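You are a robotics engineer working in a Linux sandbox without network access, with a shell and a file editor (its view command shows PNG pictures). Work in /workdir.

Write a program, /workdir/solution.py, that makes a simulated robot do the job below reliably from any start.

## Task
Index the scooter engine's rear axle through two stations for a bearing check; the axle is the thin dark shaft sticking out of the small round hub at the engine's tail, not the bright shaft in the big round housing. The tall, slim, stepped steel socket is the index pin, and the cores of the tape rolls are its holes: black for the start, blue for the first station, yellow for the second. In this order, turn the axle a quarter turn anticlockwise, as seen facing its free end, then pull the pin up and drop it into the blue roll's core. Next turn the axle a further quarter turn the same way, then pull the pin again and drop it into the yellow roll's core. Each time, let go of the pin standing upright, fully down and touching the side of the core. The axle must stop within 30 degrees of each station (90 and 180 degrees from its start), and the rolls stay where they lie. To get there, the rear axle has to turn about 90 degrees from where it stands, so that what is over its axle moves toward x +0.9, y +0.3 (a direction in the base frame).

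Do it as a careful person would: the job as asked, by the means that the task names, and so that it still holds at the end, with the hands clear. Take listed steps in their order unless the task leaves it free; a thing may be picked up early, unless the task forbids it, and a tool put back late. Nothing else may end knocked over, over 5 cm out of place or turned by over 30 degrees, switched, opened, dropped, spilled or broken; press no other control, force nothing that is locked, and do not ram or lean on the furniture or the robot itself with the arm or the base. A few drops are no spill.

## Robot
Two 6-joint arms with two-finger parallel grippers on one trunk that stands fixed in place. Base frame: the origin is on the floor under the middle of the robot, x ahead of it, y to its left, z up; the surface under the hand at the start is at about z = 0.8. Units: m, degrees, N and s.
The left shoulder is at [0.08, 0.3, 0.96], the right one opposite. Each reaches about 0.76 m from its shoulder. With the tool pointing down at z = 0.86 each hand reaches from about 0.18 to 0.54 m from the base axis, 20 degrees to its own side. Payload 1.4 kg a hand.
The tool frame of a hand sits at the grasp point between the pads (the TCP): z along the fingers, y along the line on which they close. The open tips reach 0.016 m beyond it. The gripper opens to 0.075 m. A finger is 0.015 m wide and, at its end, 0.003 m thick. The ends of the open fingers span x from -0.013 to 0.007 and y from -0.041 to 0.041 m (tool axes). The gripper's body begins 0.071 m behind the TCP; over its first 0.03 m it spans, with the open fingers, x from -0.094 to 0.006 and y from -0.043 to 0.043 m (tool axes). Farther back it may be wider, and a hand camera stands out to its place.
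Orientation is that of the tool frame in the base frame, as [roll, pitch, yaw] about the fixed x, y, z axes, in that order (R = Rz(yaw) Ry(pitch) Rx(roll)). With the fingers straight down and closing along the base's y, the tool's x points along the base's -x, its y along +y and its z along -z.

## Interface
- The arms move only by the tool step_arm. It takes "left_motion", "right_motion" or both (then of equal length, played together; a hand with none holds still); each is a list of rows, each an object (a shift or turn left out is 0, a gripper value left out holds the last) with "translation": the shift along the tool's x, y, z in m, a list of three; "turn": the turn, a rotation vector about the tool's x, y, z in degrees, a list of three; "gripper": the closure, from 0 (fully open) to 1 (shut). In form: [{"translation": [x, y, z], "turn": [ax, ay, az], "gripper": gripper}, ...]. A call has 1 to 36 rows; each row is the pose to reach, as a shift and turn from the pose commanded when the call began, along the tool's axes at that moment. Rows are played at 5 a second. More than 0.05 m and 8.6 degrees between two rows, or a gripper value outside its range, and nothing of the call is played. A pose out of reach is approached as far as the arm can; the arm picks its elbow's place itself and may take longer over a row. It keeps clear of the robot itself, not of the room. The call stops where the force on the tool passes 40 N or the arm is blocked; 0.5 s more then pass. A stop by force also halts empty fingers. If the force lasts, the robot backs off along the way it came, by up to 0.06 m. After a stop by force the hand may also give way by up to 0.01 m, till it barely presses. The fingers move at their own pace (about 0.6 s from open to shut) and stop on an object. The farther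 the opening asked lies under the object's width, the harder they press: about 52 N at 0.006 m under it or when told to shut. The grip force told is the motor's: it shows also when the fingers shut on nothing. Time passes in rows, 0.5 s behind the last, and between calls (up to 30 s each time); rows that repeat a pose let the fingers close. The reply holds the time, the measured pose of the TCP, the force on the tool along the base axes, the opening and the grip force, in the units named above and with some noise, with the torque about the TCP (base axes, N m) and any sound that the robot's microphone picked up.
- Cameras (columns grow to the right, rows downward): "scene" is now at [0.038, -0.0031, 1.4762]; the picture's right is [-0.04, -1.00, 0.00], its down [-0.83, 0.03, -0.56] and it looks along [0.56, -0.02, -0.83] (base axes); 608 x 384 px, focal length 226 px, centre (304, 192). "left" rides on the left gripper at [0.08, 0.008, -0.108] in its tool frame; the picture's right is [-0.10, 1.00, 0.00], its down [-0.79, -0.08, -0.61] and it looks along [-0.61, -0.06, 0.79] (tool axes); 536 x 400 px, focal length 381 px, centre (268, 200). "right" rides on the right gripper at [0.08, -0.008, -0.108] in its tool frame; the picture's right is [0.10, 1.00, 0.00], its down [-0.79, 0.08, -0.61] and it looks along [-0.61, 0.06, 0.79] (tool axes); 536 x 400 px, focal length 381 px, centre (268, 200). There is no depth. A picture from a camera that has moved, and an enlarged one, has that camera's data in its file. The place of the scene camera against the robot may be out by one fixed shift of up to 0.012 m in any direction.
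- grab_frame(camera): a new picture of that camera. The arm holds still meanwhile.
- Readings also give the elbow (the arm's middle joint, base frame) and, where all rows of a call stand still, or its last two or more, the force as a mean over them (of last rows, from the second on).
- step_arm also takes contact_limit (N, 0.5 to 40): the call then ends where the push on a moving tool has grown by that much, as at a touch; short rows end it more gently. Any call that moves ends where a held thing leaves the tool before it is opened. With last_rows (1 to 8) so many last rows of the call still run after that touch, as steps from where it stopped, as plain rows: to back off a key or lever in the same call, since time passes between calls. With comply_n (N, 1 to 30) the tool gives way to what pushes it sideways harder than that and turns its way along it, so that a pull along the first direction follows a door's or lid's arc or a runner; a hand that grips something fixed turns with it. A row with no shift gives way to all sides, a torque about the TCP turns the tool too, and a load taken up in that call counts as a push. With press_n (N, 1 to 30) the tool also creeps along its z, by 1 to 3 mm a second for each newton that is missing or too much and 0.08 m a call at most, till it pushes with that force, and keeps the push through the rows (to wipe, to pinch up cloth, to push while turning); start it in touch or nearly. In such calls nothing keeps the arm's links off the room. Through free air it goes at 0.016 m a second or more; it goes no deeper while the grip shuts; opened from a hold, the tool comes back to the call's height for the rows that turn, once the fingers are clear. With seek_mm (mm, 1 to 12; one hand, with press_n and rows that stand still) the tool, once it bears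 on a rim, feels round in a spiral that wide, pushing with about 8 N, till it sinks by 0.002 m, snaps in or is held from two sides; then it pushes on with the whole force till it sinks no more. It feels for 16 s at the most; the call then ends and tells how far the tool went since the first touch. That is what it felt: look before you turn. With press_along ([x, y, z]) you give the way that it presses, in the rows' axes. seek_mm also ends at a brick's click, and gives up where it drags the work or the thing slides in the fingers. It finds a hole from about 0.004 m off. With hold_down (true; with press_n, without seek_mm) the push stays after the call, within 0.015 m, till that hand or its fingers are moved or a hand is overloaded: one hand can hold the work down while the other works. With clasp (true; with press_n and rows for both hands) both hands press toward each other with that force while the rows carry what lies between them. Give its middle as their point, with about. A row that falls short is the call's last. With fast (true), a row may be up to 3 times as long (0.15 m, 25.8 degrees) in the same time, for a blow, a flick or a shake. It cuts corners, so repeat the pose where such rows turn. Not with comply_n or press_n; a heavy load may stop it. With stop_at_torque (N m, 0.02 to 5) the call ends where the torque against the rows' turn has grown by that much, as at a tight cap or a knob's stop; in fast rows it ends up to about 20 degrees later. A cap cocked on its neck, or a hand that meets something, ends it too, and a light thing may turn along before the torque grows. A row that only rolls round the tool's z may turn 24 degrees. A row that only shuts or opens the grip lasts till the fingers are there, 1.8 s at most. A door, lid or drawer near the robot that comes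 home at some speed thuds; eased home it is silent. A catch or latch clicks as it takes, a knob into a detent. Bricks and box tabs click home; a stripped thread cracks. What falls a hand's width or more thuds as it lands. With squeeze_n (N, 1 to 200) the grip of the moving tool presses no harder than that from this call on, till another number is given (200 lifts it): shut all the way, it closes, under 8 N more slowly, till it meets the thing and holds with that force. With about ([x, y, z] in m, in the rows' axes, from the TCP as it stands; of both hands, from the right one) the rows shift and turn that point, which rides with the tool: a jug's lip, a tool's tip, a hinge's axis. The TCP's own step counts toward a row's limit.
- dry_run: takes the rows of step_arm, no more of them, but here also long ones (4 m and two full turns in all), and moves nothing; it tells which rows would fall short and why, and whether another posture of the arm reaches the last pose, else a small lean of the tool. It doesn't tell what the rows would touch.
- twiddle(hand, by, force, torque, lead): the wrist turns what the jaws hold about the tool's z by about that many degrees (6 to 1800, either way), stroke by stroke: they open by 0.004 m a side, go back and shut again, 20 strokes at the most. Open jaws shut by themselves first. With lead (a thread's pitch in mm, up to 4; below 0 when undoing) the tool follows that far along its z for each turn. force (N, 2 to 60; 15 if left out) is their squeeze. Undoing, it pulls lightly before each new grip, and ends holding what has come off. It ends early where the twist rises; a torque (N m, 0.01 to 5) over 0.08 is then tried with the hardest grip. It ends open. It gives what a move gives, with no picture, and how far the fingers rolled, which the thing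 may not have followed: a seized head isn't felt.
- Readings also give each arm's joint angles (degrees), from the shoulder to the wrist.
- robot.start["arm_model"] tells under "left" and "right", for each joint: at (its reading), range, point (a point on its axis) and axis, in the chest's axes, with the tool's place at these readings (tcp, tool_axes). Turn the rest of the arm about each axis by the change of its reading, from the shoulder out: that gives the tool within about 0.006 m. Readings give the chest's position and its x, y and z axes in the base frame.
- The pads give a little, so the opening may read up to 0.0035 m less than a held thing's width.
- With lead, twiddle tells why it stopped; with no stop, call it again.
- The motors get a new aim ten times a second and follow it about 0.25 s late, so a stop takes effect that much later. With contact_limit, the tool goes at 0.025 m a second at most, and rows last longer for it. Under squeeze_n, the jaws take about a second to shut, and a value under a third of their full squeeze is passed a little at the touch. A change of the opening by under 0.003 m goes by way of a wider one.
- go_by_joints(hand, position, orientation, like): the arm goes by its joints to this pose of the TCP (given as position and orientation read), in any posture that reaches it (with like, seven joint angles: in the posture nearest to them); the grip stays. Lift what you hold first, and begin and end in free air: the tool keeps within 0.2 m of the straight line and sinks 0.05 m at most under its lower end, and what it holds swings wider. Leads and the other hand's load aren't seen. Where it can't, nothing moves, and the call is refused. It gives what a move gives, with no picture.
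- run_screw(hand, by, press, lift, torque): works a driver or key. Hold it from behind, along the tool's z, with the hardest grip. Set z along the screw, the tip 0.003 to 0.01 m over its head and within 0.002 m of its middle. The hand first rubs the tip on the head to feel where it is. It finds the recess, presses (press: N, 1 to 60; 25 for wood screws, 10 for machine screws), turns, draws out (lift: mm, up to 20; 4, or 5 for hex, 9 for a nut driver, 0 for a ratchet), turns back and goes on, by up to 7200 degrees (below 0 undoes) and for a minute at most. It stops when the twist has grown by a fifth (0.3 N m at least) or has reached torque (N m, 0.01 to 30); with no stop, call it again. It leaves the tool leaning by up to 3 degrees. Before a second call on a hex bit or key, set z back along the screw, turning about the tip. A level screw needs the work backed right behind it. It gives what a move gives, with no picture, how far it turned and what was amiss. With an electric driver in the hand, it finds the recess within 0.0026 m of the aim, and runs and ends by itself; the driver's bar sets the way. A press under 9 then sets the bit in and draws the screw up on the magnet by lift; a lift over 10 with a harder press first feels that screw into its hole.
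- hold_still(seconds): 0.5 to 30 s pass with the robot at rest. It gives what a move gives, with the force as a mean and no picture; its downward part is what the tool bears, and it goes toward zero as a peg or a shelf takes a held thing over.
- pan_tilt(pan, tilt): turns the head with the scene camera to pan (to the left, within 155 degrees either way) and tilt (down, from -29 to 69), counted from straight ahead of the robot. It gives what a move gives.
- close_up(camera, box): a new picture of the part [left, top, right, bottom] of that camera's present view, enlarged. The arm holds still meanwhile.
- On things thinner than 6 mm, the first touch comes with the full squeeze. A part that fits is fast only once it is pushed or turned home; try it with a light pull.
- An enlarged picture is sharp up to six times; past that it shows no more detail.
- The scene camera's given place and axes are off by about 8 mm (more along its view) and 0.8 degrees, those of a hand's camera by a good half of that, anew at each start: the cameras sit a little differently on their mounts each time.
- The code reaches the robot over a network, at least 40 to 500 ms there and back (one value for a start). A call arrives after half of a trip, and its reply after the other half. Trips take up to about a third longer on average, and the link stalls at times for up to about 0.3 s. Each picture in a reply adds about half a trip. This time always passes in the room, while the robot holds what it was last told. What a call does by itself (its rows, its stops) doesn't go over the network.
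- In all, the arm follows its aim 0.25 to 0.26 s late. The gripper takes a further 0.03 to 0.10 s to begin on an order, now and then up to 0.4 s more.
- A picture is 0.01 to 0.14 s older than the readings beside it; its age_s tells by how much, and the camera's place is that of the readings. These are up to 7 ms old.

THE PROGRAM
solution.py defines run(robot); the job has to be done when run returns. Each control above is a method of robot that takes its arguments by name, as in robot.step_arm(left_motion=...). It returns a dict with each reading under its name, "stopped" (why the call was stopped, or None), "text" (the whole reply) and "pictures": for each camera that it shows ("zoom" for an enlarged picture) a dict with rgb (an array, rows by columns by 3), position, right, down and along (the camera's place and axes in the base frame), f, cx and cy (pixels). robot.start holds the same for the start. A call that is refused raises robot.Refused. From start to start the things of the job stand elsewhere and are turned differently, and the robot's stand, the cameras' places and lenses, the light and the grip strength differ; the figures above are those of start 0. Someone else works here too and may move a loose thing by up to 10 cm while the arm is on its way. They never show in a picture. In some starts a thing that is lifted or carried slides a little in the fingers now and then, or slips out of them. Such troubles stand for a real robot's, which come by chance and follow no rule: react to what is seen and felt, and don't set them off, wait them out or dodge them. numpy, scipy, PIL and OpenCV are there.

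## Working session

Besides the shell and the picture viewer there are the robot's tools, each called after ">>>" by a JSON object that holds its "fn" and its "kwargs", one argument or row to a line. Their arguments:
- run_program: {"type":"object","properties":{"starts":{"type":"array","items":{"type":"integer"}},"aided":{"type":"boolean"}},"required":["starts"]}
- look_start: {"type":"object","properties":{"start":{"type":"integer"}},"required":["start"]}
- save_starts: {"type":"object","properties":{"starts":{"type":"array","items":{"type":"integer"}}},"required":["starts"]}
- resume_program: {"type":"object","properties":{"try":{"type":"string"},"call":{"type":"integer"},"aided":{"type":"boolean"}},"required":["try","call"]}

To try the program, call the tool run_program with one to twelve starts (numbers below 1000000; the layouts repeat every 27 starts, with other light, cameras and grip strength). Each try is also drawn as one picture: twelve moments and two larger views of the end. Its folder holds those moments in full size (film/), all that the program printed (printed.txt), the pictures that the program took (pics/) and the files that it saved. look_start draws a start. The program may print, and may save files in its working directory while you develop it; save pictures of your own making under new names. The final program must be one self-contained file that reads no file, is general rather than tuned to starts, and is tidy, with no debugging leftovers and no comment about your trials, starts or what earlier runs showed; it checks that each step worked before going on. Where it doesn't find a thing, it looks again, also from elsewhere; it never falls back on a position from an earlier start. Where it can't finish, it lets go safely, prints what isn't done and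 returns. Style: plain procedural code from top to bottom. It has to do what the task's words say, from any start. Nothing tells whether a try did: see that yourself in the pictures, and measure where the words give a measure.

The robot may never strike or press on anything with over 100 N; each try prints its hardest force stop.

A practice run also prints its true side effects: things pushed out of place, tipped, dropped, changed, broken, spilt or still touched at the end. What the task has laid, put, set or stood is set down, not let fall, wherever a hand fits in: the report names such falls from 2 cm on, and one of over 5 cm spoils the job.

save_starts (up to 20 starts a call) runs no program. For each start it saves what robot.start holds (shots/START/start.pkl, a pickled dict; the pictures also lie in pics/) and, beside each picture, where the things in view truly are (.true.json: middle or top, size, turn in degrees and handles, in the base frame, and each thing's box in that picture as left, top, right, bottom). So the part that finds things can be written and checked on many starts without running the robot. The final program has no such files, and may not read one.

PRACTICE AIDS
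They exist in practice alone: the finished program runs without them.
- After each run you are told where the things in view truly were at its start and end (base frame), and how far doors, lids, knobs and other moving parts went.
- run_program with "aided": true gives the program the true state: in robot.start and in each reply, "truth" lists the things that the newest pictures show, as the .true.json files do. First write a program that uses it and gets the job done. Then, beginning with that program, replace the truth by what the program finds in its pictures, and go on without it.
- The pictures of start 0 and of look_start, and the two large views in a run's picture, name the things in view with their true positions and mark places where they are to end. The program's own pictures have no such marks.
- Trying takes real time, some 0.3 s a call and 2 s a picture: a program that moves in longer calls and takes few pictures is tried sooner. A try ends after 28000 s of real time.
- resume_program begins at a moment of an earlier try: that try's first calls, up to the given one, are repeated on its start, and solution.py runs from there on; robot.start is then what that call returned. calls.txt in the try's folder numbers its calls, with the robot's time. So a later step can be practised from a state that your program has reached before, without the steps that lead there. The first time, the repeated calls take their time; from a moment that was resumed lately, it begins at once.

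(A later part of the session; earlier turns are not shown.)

>>> {"fn": "run_program", "kwargs": {
  "starts": [134,135,136,137,138,139,140,141,142,143]
}}

```text
start 134: the program ran to its end; ended at 265 s after 235 calls; force stops 0; side effects: none; picture: runs/041_start134/film.png
truly, at the start (base frame, m): rear axle middle [0.708, -0.137, 0.909], turned to 0.0 degrees (shut 0.0, open 360.0); deep socket middle [0.4, 0.2, 0.84], turned -90.0 degrees; insulating tape middle [0.359, 0.1, 0.809], turned 174.0 degrees; insulating tape middle [0.413, -0.021, 0.809], turned 169.0 degrees; lighter flint wheel middle [0.276, -0.487, 0.865], turned to -0.0 degrees (shut 0.0, open 360.0); lighter gas key middle [0.271, -0.489, 0.859], slid to -0.0 (shut 0.0, open 0.003); engine spark plug middle [0.354, -0.346, 1.173], turned to 0.0 degrees (shut 0.0, open 360.0); lighter middle [0.279, -0.487, 0.834], turned -165.0 degrees; centre stand middle [0.362, -0.306, 0.905], turned to -0.0 degrees (shut 85.0, open 0.0); crankcase bolt middle [0.406, -0.283, 1.082], turned -161.0 degrees; insulating tape middle [0.4, 0.2, 0.809], turned -90.0 degrees; clear box lid middle [0.331, -0.653, 0.854], turned to 69.0 degrees (shut 0.0, open 170.0); ratchet middle [0.388, -0.572, 0.811], turned 129.0 degrees; crankcase bolt middle [0.452, -0.257, 1.145], turned -161.0 degrees; crankshaft middle [0.464, -0.228, 1.063], turned to 0.0 degrees (shut 0.0, open 360.0); clear plastic box middle [0.313, -0.67, 0.811], turned 132.0 degrees
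truly, at the end (base frame, m): rear axle middle [0.708, -0.137, 0.909], turned to 173.5 degrees (shut 0.0, open 360.0); deep socket middle [0.414, -0.021, 0.84], turned -120.0 degrees; insulating tape middle [0.357, 0.1, 0.809], turned 174.0 degrees; insulating tape middle [0.41, -0.025, 0.809], turned 171.0 degrees; centre stand middle [0.362, -0.306, 0.905], turned to -0.0 degrees (shut 85.0, open 0.0); lighter flint wheel middle [0.276, -0.487, 0.865], turned to -0.0 degrees (shut 0.0, open 360.0); lighter gas key middle [0.271, -0.489, 0.859], slid to -0.0 (shut 0.0, open 0.003); engine spark plug middle [0.354, -0.346, 1.173], turned to 0.0 degrees (shut 0.0, open 360.0); lighter middle [0.279, -0.487, 0.834], turned -165.0 degrees; crankcase bolt middle [0.406, -0.283, 1.082], turned -161.0 degrees; crankshaft middle [0.464, -0.228, 1.063], turned to 0.0 degrees (shut 0.0, open 360.0); crankcase bolt middle [0.452, -0.257, 1.145], turned -161.0 degrees; insulating tape middle [0.397, 0.201, 0.809], turned -90.0 degrees; long string of old sealant middle [0.454, -0.303, 0.802]; short string of old sealant middle [0.461, -0.298, 0.802]; ratchet middle [0.388, -0.572, 0.811], turned 129.0 degrees
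truly, parts that move: rear axle turns from 0 (shut) to 360 (open) degrees: 0 at the start, 0 to 173.5 on the way, 173.5 at the end; lighter flint wheel turns from 0 (shut) to 360 (open) degrees: -0 at the start, -0 to -0 on the way, -0 at the end; lighter gas key slides from 0 (shut) to 3 (open) mm: -0 at the start, -0 to -0 on the way, -0 at the end; engine spark plug turns from 0 (shut) to 360 (open) degrees: 0 at the start, 0 to 0 on the way, 0 at the end; centre stand turns from 85 (shut) to 0 (open) degrees: -0 at the start, -0 to -0 on the way, -0 at the end; clear box lid turns from 0 (shut) to 170 (open) degrees: 69 at the start, 69 to 69 on the way, 69 at the end; crankshaft turns from 0 (shut) to 360 (open) degrees: 0 at the start, 0 to 0 on the way, 0 at the end; pliers handle turns from -3 (shut) to 28 (open) degrees: -0 at the start, -0 to -0 on the way, -0 at the end
Done.

start 135: the program ran to its end; ended at 287 s after 235 calls; force stops 0; side effects: none; picture: runs/041_start135/film.png
truly, at the start (base frame, m): rear axle middle [0.758, -0.287, 0.909], turned to 0.0 degrees (shut 0.0, open 360.0); deep socket middle [0.45, 0.05, 0.84], turned -90.0 degrees; insulating tape middle [0.345, -0.037, 0.809], turned -49.0 degrees; insulating tape middle [0.378, -0.164, 0.809], turned 148.0 degrees; centre stand middle [0.412, -0.456, 0.905], turned to -0.0 degrees (shut 85.0, open 0.0); long string of old sealant middle [0.504, -0.453, 0.802]; short string of old sealant middle [0.511, -0.448, 0.802]; grey hose middle [0.584, -0.208, 0.844]; gearbox cover middle [0.597, 0.339, 0.807], turned -86.0 degrees; water pump pliers middle [0.631, -0.434, 0.809], turned -90.0 degrees; insulating tape middle [0.45, 0.05, 0.809], turned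 -90.0 degrees; pliers handle middle [0.628, -0.418, 0.81], turned to -0.0 degrees (shut -3.0, open 28.0); grease brush middle [0.63, 0.14, 0.808], turned 2.0 degrees; piston middle [0.67, 0.19, 0.823], turned -70.0 degrees; battery pack middle [0.65, 0.45, 0.822], turned -90.0 degrees; scooter engine middle [0.631, -0.476, 1.034], turned -161.0 degrees
truly, at the end (base frame, m): rear axle middle [0.758, -0.287, 0.909], turned to 181.6 degrees (shut 0.0, open 360.0); deep socket middle [0.375, -0.162, 0.84], turned -127.0 degrees; insulating tape middle [0.343, -0.038, 0.809], turned -50.0 degrees; insulating tape middle [0.378, -0.166, 0.809], turned 147.0 degrees; centre stand middle [0.412, -0.456, 0.905], turned to -0.0 degrees (shut 85.0, open 0.0); engine spark plug middle [0.404, -0.496, 1.173], turned to 0.0 degrees (shut 0.0, open 360.0); crankshaft middle [0.514, -0.378, 1.063], turned to 0.0 degrees (shut 0.0, open 360.0); lighter middle [0.329, -0.637, 0.834], turned -165.0 degrees; long string of old sealant middle [0.504, -0.453, 0.802]; crankcase bolt middle [0.535, -0.432, 1.182], turned -161.0 degrees; short string of old sealant middle [0.511, -0.448, 0.802]
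truly, parts that move: rear axle turns from 0 (shut) to 360 (open) degrees: 0 at the start, 0 to 181.6 on the way, 181.6 at the end; centre stand turns from 85 (shut) to 0 (open) degrees: -0 at the start, -0 to -0 on the way, -0 at the end; pliers handle turns from -3 (shut) to 28 (open) degrees: -0 at the start, -0 to -0 on the way, -0 at the end; engine spark plug turns from 0 (shut) to 360 (open) degrees: 0 at the start, 0 to 0 on the way, 0 at the end; crankshaft turns from 0 (shut) to 360 (open) degrees: 0 at the start, 0 to 0 on the way, 0 at the end; battery pack latch turns from 0 (shut) to 14 (open) degrees: -0 at the start, -0 to -0 on the way, -0 at the end
Done.

start 136: the program ran to its end; ended at 305 s after 248 calls; force stops 0; side effects: none; picture: runs/041_start136/film.png
truly, at the start (base frame, m): rear axle middle [0.708, -0.087, 0.909], turned to 0.0 degrees (shut 0.0, open 360.0); deep socket middle [0.4, 0.25, 0.84], turned -90.0 degrees; insulating tape middle [0.344, 0.126, 0.809], turned -45.0 degrees; insulating tape middle [0.356, 0.014, 0.809], turned 30.0 degrees; lighter flint wheel middle [0.276, -0.437, 0.865], turned to -0.0 degrees (shut 0.0, open 360.0); lighter gas key middle [0.271, -0.439, 0.859], slid to -0.0 (shut 0.0, open 0.003); lighter middle [0.279, -0.437, 0.834], turned -165.0 degrees; clear box lid middle [0.331, -0.603, 0.854], turned to 69.0 degrees (shut 0.0, open 170.0); insulating tape middle [0.4, 0.25, 0.809], turned -90.0 degrees; centre stand middle [0.362, -0.256, 0.905], turned to -0.0 degrees (shut 85.0, open 0.0); ratchet middle [0.388, -0.522, 0.811], turned 129.0 degrees; clear plastic box middle [0.313, -0.62, 0.811], turned 132.0 degrees; crankcase bolt middle [0.406, -0.233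, 1.082], turned -161.0 degrees; grease brush middle [0.58, 0.34, 0.808], turned 2.0 degrees; crankcase bolt middle [0.452, -0.207, 1.145], turned -161.0 degrees; crankshaft middle [0.464, -0.178, 1.063], turned to 0.0 degrees (shut 0.0, open 360.0)
truly, at the end (base frame, m): rear axle middle [0.708, -0.087, 0.909], turned to 175.1 degrees (shut 0.0, open 360.0); deep socket middle [0.357, 0.02, 0.84], turned -128.0 degrees; insulating tape middle [0.341, 0.127, 0.809], turned -45.0 degrees; insulating tape middle [0.354, 0.015, 0.809], turned 28.0 degrees; lighter flint wheel middle [0.276, -0.437, 0.865], turned to -0.0 degrees (shut 0.0, open 360.0); lighter gas key middle [0.271, -0.439, 0.859], slid to -0.0 (shut 0.0, open 0.003); lighter middle [0.279, -0.437, 0.834], turned -165.0 degrees; centre stand middle [0.362, -0.256, 0.905], turned to -0.0 degrees (shut 85.0, open 0.0); engine spark plug middle [0.354, -0.296, 1.173], turned to 0.0 degrees (shut 0.0, open 360.0); crankcase bolt middle [0.406, -0.233, 1.082], turned -161.0 degrees; insulating tape middle [0.398, 0.25, 0.809], turned -90.0 degrees; clear box lid middle [0.331, -0.603, 0.854], turned to 69.0 degrees (shut 0.0, open 170.0); ratchet middle [0.388, -0.522, 0.811], turned 129.0 degrees; crankcase bolt middle [0.452, -0.207, 1.145], turned -161.0 degrees; crankshaft middle [0.464, -0.178, 1.063], turned to 0.0 degrees (shut 0.0, open 360.0); clear plastic box middle [0.313, -0.62, 0.811], turned 132.0 degrees
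truly, parts that move: rear axle turns from 0 (shut) to 360 (open) degrees: 0 at the start, 0 to 175.1 on the way, 175.1 at the end; lighter flint wheel turns from 0 (shut) to 360 (open) degrees: -0 at the start, -0 to -0 on the way, -0 at the end; lighter gas key slides from 0 (shut) to 3 (open) mm: -0 at the start, -0 to -0 on the way, -0 at the end; clear box lid turns from 0 (shut) to 170 (open) degrees: 69 at the start, 69 to 69 on the way, 69 at the end; centre stand turns from 85 (shut) to 0 (open) degrees: -0 at the start, -0 to -0 on the way, -0 at the end; crankshaft turns from 0 (shut) to 360 (open) degrees: 0 at the start, 0 to 0 on the way, 0 at the end; engine spark plug turns from 0 (shut) to 360 (open) degrees: 0 at the start, 0 to 0 on the way, 0 at the end; pliers handle turns from -3 (shut) to 28 (open) degrees: -0 at the start, -0 to -0 on the way, -0 at the end
Done.

start 137: the program ran to its end; ended at 293 s after 238 calls; force stops 0; side effects: none; picture: runs/041_start137/film.png
truly, at the start (base frame, m): rear axle middle [0.758, -0.187, 0.909], turned to 0.0 degrees (shut 0.0, open 360.0); deep socket middle [0.45, 0.15, 0.84], turned -90.0 degrees; insulating tape middle [0.378, 0.02, 0.809], turned -2.0 degrees; insulating tape middle [0.361, -0.092, 0.809], turned 110.0 degrees; centre stand middle [0.412, -0.356, 0.905], turned to -0.0 degrees (shut 85.0, open 0.0); insulating tape middle [0.45, 0.15, 0.809], turned -90.0 degrees; long string of old sealant middle [0.504, -0.353, 0.802]; short string of old sealant middle [0.511, -0.348, 0.802]; grey hose middle [0.584, -0.108, 0.844]; water pump pliers middle [0.631, -0.334, 0.809], turned -90.0 degrees; grease brush middle [0.63, 0.24, 0.808], turned 2.0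 degrees; gearbox cover middle [0.597, 0.439, 0.807], turned -86.0 degrees; pliers handle middle [0.628, -0.318, 0.81], turned to -0.0 degrees (shut -3.0, open 28.0); piston middle [0.67, 0.29, 0.823], turned -70.0 degrees; crankcase bolt middle [0.502, -0.307, 1.145], turned -161.0 degrees; scooter engine middle [0.631, -0.376, 1.034], turned -161.0 degrees
truly, at the end (base frame, m): rear axle middle [0.758, -0.187, 0.909], turned to 168.6 degrees (shut 0.0, open 360.0); deep socket middle [0.366, -0.089, 0.84], turned -124.0 degrees; insulating tape middle [0.378, 0.02, 0.809], turned -2.0 degrees; insulating tape middle [0.361, -0.092, 0.809], turned 111.0 degrees; centre stand middle [0.412, -0.356, 0.905], turned to -0.0 degrees (shut 85.0, open 0.0); lighter flint wheel middle [0.326, -0.537, 0.865], turned to -0.0 degrees (shut 0.0, open 360.0); lighter gas key middle [0.321, -0.539, 0.859], slid to -0.0 (shut 0.0, open 0.003); engine spark plug middle [0.404, -0.396, 1.173], turned to 0.0 degrees (shut 0.0, open 360.0); lighter middle [0.329, -0.537, 0.834], turned -165.0 degrees; crankshaft middle [0.514, -0.278, 1.063], turned to 0.0 degrees (shut 0.0, open 360.0); long string of old sealant middle [0.504, -0.353, 0.802]; short string of old sealant middle [0.511, -0.348, 0.802]; insulating tape middle [0.448, 0.151, 0.809], turned -90.0 degrees; ratchet middle [0.438, -0.622, 0.811], turned 129.0 degrees; clear box lid middle [0.381, -0.703, 0.854], turned to 69.0 degrees (shut 0.0, open 170.0); clear plastic box middle [0.363, -0.72, 0.811], turned 132.0 degrees
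truly, parts that move: rear axle turns from 0 (shut) to 360 (open) degrees: 0 at the start, 0 to 168.8 on the way, 168.6 at the end; centre stand turns from 85 (shut) to 0 (open) degrees: -0 at the start, -0 to -0 on the way, -0 at the end; pliers handle turns from -3 (shut) to 28 (open) degrees: -0 at the start, -0 to -0 on the way, -0 at the end; engine spark plug turns from 0 (shut) to 360 (open) degrees: 0 at the start, 0 to 0 on the way, 0 at the end; crankshaft turns from 0 (shut) to 360 (open) degrees: 0 at the start, 0 to 0 on the way, 0 at the end; clear box lid turns from 0 (shut) to 170 (open) degrees: 69 at the start, 69 to 69 on the way, 69 at the end; lighter flint wheel turns from 0 (shut) to 360 (open) degrees: -0 at the start, -0 to -0 on the way, -0 at the end; lighter gas key slides from 0 (shut) to 3 (open) mm: -0 at the start, -0 to -0 on the way, -0 at the end
Done.

start 138: the program ran to its end; ended at 371 s after 224 calls; force stops 0; side effects: none; picture: runs/041_start138/film.png
truly, at the start (base frame, m): rear axle middle [0.758, -0.287, 0.909], turned to 0.0 degrees (shut 0.0, open 360.0); deep socket middle [0.45, 0.05, 0.84], turned -90.0 degrees; insulating tape middle [0.355, -0.097, 0.809], turned -97.0 degrees; insulating tape middle [0.347, -0.198, 0.809], turned -52.0 degrees; centre stand middle [0.412, -0.456, 0.905], turned to -0.0 degrees (shut 85.0, open 0.0); long string of old sealant middle [0.504, -0.453, 0.802]; short string of old sealant middle [0.511, -0.448, 0.802]; grey hose middle [0.584, -0.208, 0.844]; gearbox cover middle [0.597, 0.339, 0.807], turned -86.0 degrees; water pump pliers middle [0.631, -0.434, 0.809], turned -90.0 degrees; battery pack latch middle [0.595, 0.45, 0.831],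 turned to -0.0 degrees (shut 0.0, open 14.0); insulating tape middle [0.45, 0.05, 0.809], turned -90.0 degrees; pliers handle middle [0.628, -0.418, 0.81], turned to -0.0 degrees (shut -3.0, open 28.0); grease brush middle [0.63, 0.14, 0.808], turned 2.0 degrees; piston middle [0.67, 0.19, 0.823], turned -70.0 degrees; crankcase bolt middle [0.502, -0.407, 1.145], turned -161.0 degrees
truly, at the end (base frame, m): rear axle middle [0.758, -0.287, 0.909], turned to 178.0 degrees (shut 0.0, open 360.0); deep socket middle [0.347, -0.193, 0.84], turned -131.0 degrees; insulating tape middle [0.353, -0.098, 0.809], turned -98.0 degrees; insulating tape middle [0.347, -0.199, 0.809], turned -52.0 degrees; centre stand middle [0.412, -0.456, 0.905], turned to -0.0 degrees (shut 85.0, open 0.0); crankcase bolt middle [0.456, -0.433, 1.082], turned -161.0 degrees; engine spark plug middle [0.404, -0.496, 1.173], turned to 0.0 degrees (shut 0.0, open 360.0); crankshaft middle [0.514, -0.378, 1.063], turned to 0.0 degrees (shut 0.0, open 360.0); crankcase bolt middle [0.502, -0.407, 1.145], turned -161.0 degrees; lighter middle [0.329, -0.637, 0.834], turned -165.0 degrees; crankcase bolt middle [0.535, -0.432, 1.182], turned -161.0 degrees; long string of old sealant middle [0.504, -0.453, 0.802]; short string of old sealant middle [0.511, -0.448, 0.802]
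truly, parts that move: rear axle turns from 0 (shut) to 360 (open) degrees: 0 at the start, 0 to 178 on the way, 178 at the end; centre stand turns from 85 (shut) to 0 (open) degrees: -0 at the start, -0 to -0 on the way, -0 at the end; battery pack latch turns from 0 (shut) to 14 (open) degrees: -0 at the start, -0 to -0 on the way, -0 at the end; pliers handle turns from -3 (shut) to 28 (open) degrees: -0 at the start, -0 to -0 on the way, -0 at the end; engine spark plug turns from 0 (shut) to 360 (open) degrees: 0 at the start, 0 to 0 on the way, 0 at the end; crankshaft turns from 0 (shut) to 360 (open) degrees: 0 at the start, 0 to 0 on the way, 0 at the end
Done.

start 139: the program ran to its end; ended at 337 s after 275 calls; force stops 0; side effects: none; picture: runs/041_start139/film.png
truly, at the start (base frame, m): rear axle middle [0.758, -0.387, 0.909], turned to 0.0 degrees (shut 0.0, open 360.0); deep socket middle [0.45, -0.05, 0.84], turned -90.0 degrees; insulating tape middle [0.353, -0.15, 0.809], turned 175.0 degrees; insulating tape middle [0.376, -0.257, 0.809], turned -133.0 degrees; grey hose middle [0.584, -0.308, 0.844]; battery pack latch middle [0.595, 0.35, 0.831], turned to -0.0 degrees (shut 0.0, open 14.0); gearbox cover middle [0.597, 0.239, 0.807], turned -86.0 degrees; centre stand middle [0.412, -0.556, 0.905], turned to -0.0 degrees (shut 85.0, open 0.0); battery pack middle [0.65, 0.35, 0.822], turned -90.0 degrees; insulating tape middle [0.45, -0.05, 0.809], turned -90.0 degrees; crankshaft middle [0.514, -0.478, 1.063], turned to 0.0 degrees (shut 0.0, open 360.0); blue rag middle [0.616, 0.458, 0.803], its own corners [[0.544, 0.514, 0.803], [0.564, 0.386, 0.803], [0.69, 0.402, 0.805], [0.671, 0.53, 0.804]],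 100% lying open; long string of old sealant middle [0.504, -0.553, 0.802]; water pump pliers middle [0.631, -0.534, 0.809], turned -90.0 degrees; new spark plug middle [0.59, 0.547, 0.81], turned -82.0 degrees; pliers handle middle [0.628, -0.518, 0.81], turned to -0.0 degrees (shut -3.0, open 28.0)
truly, at the end (base frame, m): rear axle middle [0.758, -0.387, 0.909], turned to 181.8 degrees (shut 0.0, open 360.0); deep socket middle [0.375, -0.252, 0.84], turned -116.0 degrees; insulating tape middle [0.35, -0.152, 0.809], turned 175.0 degrees; insulating tape middle [0.377, -0.258, 0.809], turned -132.0 degrees; centre stand middle [0.412, -0.556, 0.905], turned to -0.0 degrees (shut 85.0, open 0.0); crankcase bolt middle [0.456, -0.533, 1.082], turned -161.0 degrees; crankshaft middle [0.514, -0.478, 1.063], turned to 0.0 degrees (shut 0.0, open 360.0); crankcase bolt middle [0.502, -0.507, 1.145], turned -161.0 degrees; lighter flint wheel middle [0.326, -0.737, 0.865], turned to -0.0 degrees (shut 0.0, open 360.0); crankcase bolt middle [0.535, -0.532, 1.182], turned -161.0 degrees; long string of old sealant middle [0.504, -0.553, 0.802]; short string of old sealant middle [0.511, -0.548, 0.802]; lighter middle [0.329, -0.737, 0.834], turned -165.0 degrees; grey hose middle [0.584, -0.308, 0.844]
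truly, parts that move: rear axle turns from 0 (shut) to 360 (open) degrees: 0 at the start, 0 to 181.8 on the way, 181.8 at the end; battery pack latch turns from 0 (shut) to 14 (open) degrees: -0 at the start, -0 to -0 on the way, -0 at the end; centre stand turns from 85 (shut) to 0 (open) degrees: -0 at the start, -0 to -0 on the way, -0 at the end; crankshaft turns from 0 (shut) to 360 (open) degrees: 0 at the start, 0 to 0 on the way, 0 at the end; pliers handle turns from -3 (shut) to 28 (open) degrees: -0 at the start, -0 to -0 on the way, -0 at the end; ultrasonic cleaner start button slides from 0 (shut) to 3 (open) mm: -0 at the start, -0 to -0 on the way, -0 at the end; lighter flint wheel turns from 0 (shut) to 360 (open) degrees: -0 at the start, -0 to -0 on the way, -0 at the end
Done.

start 140: the program ran to its end; ended at 318 s after 222 calls; force stops 0; side effects: none; picture: runs/041_start140/film.png
truly, at the start (base frame, m): rear axle middle [0.708, -0.237, 0.909], turned to 0.0 degrees (shut 0.0, open 360.0); deep socket middle [0.4, 0.1, 0.84], turned -90.0 degrees; insulating tape middle [0.356, -0.01, 0.809], turned -53.0 degrees; insulating tape middle [0.291, -0.122, 0.809], turned 176.0 degrees; grey hose middle [0.534, -0.158, 0.844]; centre stand middle [0.362, -0.406, 0.905], turned to -0.0 degrees (shut 85.0, open 0.0); gearbox cover middle [0.547, 0.389, 0.807], turned -86.0 degrees; long string of old sealant middle [0.454, -0.403, 0.802]; insulating tape middle [0.4, 0.1, 0.809], turned -90.0 degrees; grease brush middle [0.58, 0.19, 0.808], turned 2.0 degrees; water pump pliers middle [0.581, -0.384, 0.809], turned -90.0 degrees; piston middle [0.62, 0.24, 0.823], turned -70.0 degrees; pliers handle middle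 [0.578, -0.368, 0.81], turned to -0.0 degrees (shut -3.0, open 28.0); battery pack latch middle [0.545, 0.5, 0.831], turned to -0.0 degrees (shut 0.0, open 14.0); carburettor float bowl middle [0.65, 0.32, 0.813], turned -78.0 degrees; battery pack middle [0.6, 0.5, 0.822], turned -90.0 degrees
truly, at the end (base frame, m): rear axle middle [0.708, -0.237, 0.909], turned to 183.0 degrees (shut 0.0, open 360.0); deep socket middle [0.295, -0.12, 0.84], turned -120.0 degrees; insulating tape middle [0.355, -0.008, 0.809], turned -56.0 degrees; insulating tape middle [0.291, -0.122, 0.809], turned 177.0 degrees; centre stand middle [0.362, -0.406, 0.905], turned to -0.0 degrees (shut 85.0, open 0.0); crankcase bolt middle [0.406, -0.383, 1.082], turned -161.0 degrees; engine spark plug middle [0.354, -0.446, 1.173], turned to 0.0 degrees (shut 0.0, open 360.0); lighter flint wheel middle [0.276, -0.587, 0.865], turned to -0.0 degrees (shut 0.0, open 360.0); lighter gas key middle [0.271, -0.589, 0.859], slid to -0.0 (shut 0.0, open 0.003); crankshaft middle [0.464, -0.328, 1.063], turned to 0.0 degrees (shut 0.0, open 360.0); lighter middle [0.279, -0.587, 0.834], turned -165.0 degrees; crankcase bolt middle [0.452, -0.357, 1.145], turned -161.0 degrees; long string of old sealant middle [0.454, -0.403, 0.802]; crankcase bolt middle [0.485, -0.382, 1.182], turned -161.0 degrees; short string of old sealant middle [0.461, -0.398, 0.802]; scooter engine middle [0.581, -0.426, 1.034], turned -161.0 degrees
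truly, parts that move: rear axle turns from 0 (shut) to 360 (open) degrees: 0 at the start, -0.6 to 183 on the way, 183 at the end; centre stand turns from 85 (shut) to 0 (open) degrees: -0 at the start, -0 to -0 on the way, -0 at the end; pliers handle turns from -3 (shut) to 28 (open) degrees: -0 at the start, -0 to -0 on the way, -0 at the end; battery pack latch turns from 0 (shut) to 14 (open) degrees: -0 at the start, -0 to -0 on the way, -0 at the end; engine spark plug turns from 0 (shut) to 360 (open) degrees: 0 at the start, 0 to 0 on the way, 0 at the end; clear box lid turns from 0 (shut) to 170 (open) degrees: 69 at the start, 69 to 69 on the way, 69 at the end; crankshaft turns from 0 (shut) to 360 (open) degrees: 0 at the start, 0 to 0 on the way, 0 at the end; lighter flint wheel turns from 0 (shut) to 360 (open) degrees: -0 at the start, -0 to -0 on the way, -0 at the end
Done.

start 141: the program ran to its end; ended at 306 s after 261 calls; force stops 0; side effects: none; picture: runs/041_start141/film.png
truly, at the start (base frame, m): rear axle middle [0.708, -0.237, 0.909], turned to 0.0 degrees (shut 0.0, open 360.0); deep socket middle [0.4, 0.1, 0.84], turned -90.0 degrees; insulating tape middle [0.424, -0.008, 0.809], turned 52.0 degrees; insulating tape middle [0.286, -0.144, 0.809], turned -137.0 degrees; grey hose middle [0.534, -0.158, 0.844]; centre stand middle [0.362, -0.406, 0.905], turned to -0.0 degrees (shut 85.0, open 0.0); gearbox cover middle [0.547, 0.389, 0.807], turned -86.0 degrees; long string of old sealant middle [0.454, -0.403, 0.802]; insulating tape middle [0.4, 0.1, 0.809], turned -90.0 degrees; grease brush middle [0.58, 0.19, 0.808], turned 2.0 degrees; water pump pliers middle [0.581, -0.384, 0.809],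 turned -90.0 degrees; piston middle [0.62, 0.24, 0.823], turned -70.0 degrees; pliers handle middle [0.578, -0.368, 0.81], turned to -0.0 degrees (shut -3.0, open 28.0); battery pack latch middle [0.545, 0.5, 0.831], turned to -0.0 degrees (shut 0.0, open 14.0); carburettor float bowl middle [0.65, 0.32, 0.813], turned -78.0 degrees; scooter engine middle [0.581, -0.426, 1.034], turned -161.0 degrees
truly, at the end (base frame, m): rear axle middle [0.708, -0.237, 0.909], turned to 179.5 degrees (shut 0.0, open 360.0); deep socket middle [0.289, -0.145, 0.84], turned -126.0 degrees; insulating tape middle [0.422, -0.006, 0.809], turned 55.0 degrees; insulating tape middle [0.284, -0.146, 0.809], turned -137.0 degrees; centre stand middle [0.362, -0.406, 0.905], turned to -0.0 degrees (shut 85.0, open 0.0); crankcase bolt middle [0.406, -0.383, 1.082], turned -161.0 degrees; engine spark plug middle [0.354, -0.446, 1.173], turned to 0.0 degrees (shut 0.0, open 360.0); lighter gas key middle [0.271, -0.589, 0.859], slid to -0.0 (shut 0.0, open 0.003); crankshaft middle [0.464, -0.328, 1.063], turned to 0.0 degrees (shut 0.0, open 360.0); crankcase bolt middle [0.452, -0.357, 1.145], turned -161.0 degrees; lighter middle [0.279, -0.587, 0.834], turned -165.0 degrees; long string of old sealant middle [0.454, -0.403, 0.802]; crankcase bolt middle [0.485, -0.382, 1.182], turned -161.0 degrees; short string of old sealant middle [0.461, -0.398, 0.802]; scooter engine middle [0.581, -0.426, 1.034], turned -161.0 degrees; insulating tape middle [0.399, 0.101, 0.809], turned -90.0 degrees
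truly, parts that move: rear axle turns from 0 (shut) to 360 (open) degrees: 0 at the start, -0.8 to 179.5 on the way, 179.5 at the end; centre stand turns from 85 (shut) to 0 (open) degrees: -0 at the start, -0 to -0 on the way, -0 at the end; pliers handle turns from -3 (shut) to 28 (open) degrees: -0 at the start, -0 to -0 on the way, -0 at the end; battery pack latch turns from 0 (shut) to 14 (open) degrees: -0 at the start, -0 to -0 on the way, -0 at the end; engine spark plug turns from 0 (shut) to 360 (open) degrees: 0 at the start, 0 to 0 on the way, 0 at the end; crankshaft turns from 0 (shut) to 360 (open) degrees: 0 at the start, 0 to 0 on the way, 0 at the end; lighter gas key slides from 0 (shut) to 3 (open) mm: -0 at the start, -0 to -0 on the way, -0 at the end
Done.

start 142: the program ran to its end; ended at 309 s after 230 calls; force stops 0; side effects: none; picture: runs/041_start142/film.png
truly, at the start (base frame, m): rear axle middle [0.708, -0.137, 0.909], turned to 0.0 degrees (shut 0.0, open 360.0); deep socket middle [0.4, 0.2, 0.84], turned -90.0 degrees; insulating tape middle [0.362, 0.073, 0.809], turned 34.0 degrees; insulating tape middle [0.304, -0.049, 0.809], turned -174.0 degrees; lighter flint wheel middle [0.276, -0.487, 0.865], turned to -0.0 degrees (shut 0.0, open 360.0); lighter gas key middle [0.271, -0.489, 0.859], slid to -0.0 (shut 0.0, open 0.003); lighter middle [0.279, -0.487, 0.834], turned -165.0 degrees; engine spark plug middle [0.354, -0.346, 1.173], turned to 0.0 degrees (shut 0.0, open 360.0); centre stand middle [0.362, -0.306, 0.905], turned to -0.0 degrees (shut 85.0, open 0.0); crankcase bolt middle [0.406, -0.283, 1.082], turned -161.0 degrees; insulating tape middle [0.4, 0.2, 0.809], turned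 -90.0 degrees; clear box lid middle [0.331, -0.653, 0.854], turned to 69.0 degrees (shut 0.0, open 170.0); ratchet middle [0.388, -0.572, 0.811], turned 129.0 degrees; clear plastic box middle [0.313, -0.67, 0.811], turned 132.0 degrees; crankcase bolt middle [0.452, -0.257, 1.145], turned -161.0 degrees; crankshaft middle [0.464, -0.228, 1.063], turned to 0.0 degrees (shut 0.0, open 360.0)
truly, at the end (base frame, m): rear axle middle [0.708, -0.137, 0.909], turned to 175.0 degrees (shut 0.0, open 360.0); deep socket middle [0.307, -0.046, 0.84], turned -132.0 degrees; insulating tape middle [0.36, 0.077, 0.809], turned 38.0 degrees; insulating tape middle [0.303, -0.049, 0.809], turned -175.0 degrees; lighter flint wheel middle [0.276, -0.487, 0.865], turned to -0.0 degrees (shut 0.0, open 360.0); lighter gas key middle [0.271, -0.489, 0.859], slid to -0.0 (shut 0.0, open 0.003); centre stand middle [0.362, -0.306, 0.905], turned to -0.0 degrees (shut 85.0, open 0.0); engine spark plug middle [0.354, -0.346, 1.173], turned to -0.0 degrees (shut 0.0, open 360.0); lighter middle [0.279, -0.487, 0.834], turned -165.0 degrees; crankcase bolt middle [0.406, -0.283, 1.082], turned -161.0 degrees; crankshaft middle [0.464, -0.228, 1.063], turned to 0.0 degrees (shut 0.0, open 360.0); crankcase bolt middle [0.452, -0.257, 1.145], turned -161.0 degrees; insulating tape middle [0.396, 0.201, 0.809], turned -89.0 degrees; long string of old sealant middle [0.454, -0.303, 0.802]; ratchet middle [0.388, -0.572, 0.811], turned 129.0 degrees; short string of old sealant middle [0.461, -0.298, 0.802]
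truly, parts that move: rear axle turns from 0 (shut) to 360 (open) degrees: 0 at the start, 0 to 175 on the way, 175 at the end; lighter flint wheel turns from 0 (shut) to 360 (open) degrees: -0 at the start, -0 to -0 on the way, -0 at the end; lighter gas key slides from 0 (shut) to 3 (open) mm: -0 at the start, -0 to -0 on the way, -0 at the end; engine spark plug turns from 0 (shut) to 360 (open) degrees: 0 at the start, 0 to 0 on the way, -0 at the end; centre stand turns from 85 (shut) to 0 (open) degrees: -0 at the start, -0 to -0 on the way, -0 at the end; clear box lid turns from 0 (shut) to 170 (open) degrees: 69 at the start, 69 to 69 on the way, 69 at the end; crankshaft turns from 0 (shut) to 360 (open) degrees: 0 at the start, 0 to 0 on the way, 0 at the end; ratchet reversing lever turns from -25 (shut) to 25 (open) degrees: 25 at the start, 25 to 25 on the way, 25 at the end
Done.

start 143: the program ran to its end; ended at 324 s after 294 calls; force stops 0; side effects: none; picture: runs/041_start143/film.png
truly, at the start (base frame, m): rear axle middle [0.708, -0.237, 0.909], turned to 0.0 degrees (shut 0.0, open 360.0); deep socket middle [0.4, 0.1, 0.84], turned -90.0 degrees; insulating tape middle [0.435, -0.093, 0.809], turned -5.0 degrees; insulating tape middle [0.28, -0.102, 0.809], turned -128.0 degrees; grey hose middle [0.534, -0.158, 0.844]; centre stand middle [0.362, -0.406, 0.905], turned to -0.0 degrees (shut 85.0, open 0.0); gearbox cover middle [0.547, 0.389, 0.807], turned -86.0 degrees; insulating tape middle [0.4, 0.1, 0.809], turned -90.0 degrees; grease brush middle [0.58, 0.19, 0.808], turned 2.0 degrees; water pump pliers middle [0.581, -0.384, 0.809], turned -90.0 degrees; piston middle [0.62, 0.24, 0.823],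 turned -70.0 degrees; pliers handle middle [0.578, -0.368, 0.81], turned to -0.0 degrees (shut -3.0, open 28.0); carburettor float bowl middle [0.65, 0.32, 0.813], turned -78.0 degrees; crankcase bolt middle [0.505, -0.341, 1.102], turned -161.0 degrees; scooter engine middle [0.581, -0.426, 1.034], turned -161.0 degrees; battery pack middle [0.6, 0.5, 0.822], turned -90.0 degrees
truly, at the end (base frame, m): rear axle middle [0.708, -0.237, 0.909], turned to 179.6 degrees (shut 0.0, open 360.0); deep socket middle [0.279, -0.097, 0.84], turned -92.0 degrees; insulating tape middle [0.432, -0.094, 0.809], turned -6.0 degrees; insulating tape middle [0.282, -0.101, 0.809], turned -125.0 degrees; centre stand middle [0.362, -0.406, 0.905], turned to -0.0 degrees (shut 85.0, open 0.0); crankcase bolt middle [0.406, -0.383, 1.082], turned -161.0 degrees; engine spark plug middle [0.354, -0.446, 1.173], turned to 0.0 degrees (shut 0.0, open 360.0); crankshaft middle [0.464, -0.328, 1.063], turned to 0.0 degrees (shut 0.0, open 360.0); lighter flint wheel middle [0.276, -0.587, 0.865], turned to -0.0 degrees (shut 0.0, open 360.0); lighter gas key middle [0.271, -0.589, 0.859], slid to -0.0 (shut 0.0, open 0.003); crankcase bolt middle [0.452, -0.357, 1.145], turned -161.0 degrees; lighter middle [0.279, -0.587, 0.834], turned -165.0 degrees; crankcase bolt middle [0.505, -0.341, 1.102], turned -161.0 degrees; crankcase bolt middle [0.489, -0.346, 1.154], turned -161.0 degrees; long string of old sealant middle [0.454, -0.403, 0.802]; crankcase bolt middle [0.485, -0.382, 1.182], turned -161.0 degrees
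truly, parts that move: rear axle turns from 0 (shut) to 360 (open) degrees: 0 at the start, 0 to 179.7 on the way, 179.6 at the end; centre stand turns from 85 (shut) to 0 (open) degrees: -0 at the start, -0 to -0 on the way, -0 at the end; pliers handle turns from -3 (shut) to 28 (open) degrees: -0 at the start, -0 to -0 on the way, -0 at the end; engine spark plug turns from 0 (shut) to 360 (open) degrees: 0 at the start, 0 to 0 on the way, 0 at the end; crankshaft turns from 0 (shut) to 360 (open) degrees: 0 at the start, 0 to 0 on the way, 0 at the end; lighter flint wheel turns from 0 (shut) to 360 (open) degrees: -0 at the start, -0 to -0 on the way, -0 at the end; lighter gas key slides from 0 (shut) to 3 (open) mm: -0 at the start, -0 to -0 on the way, -0 at the end
Done.
```

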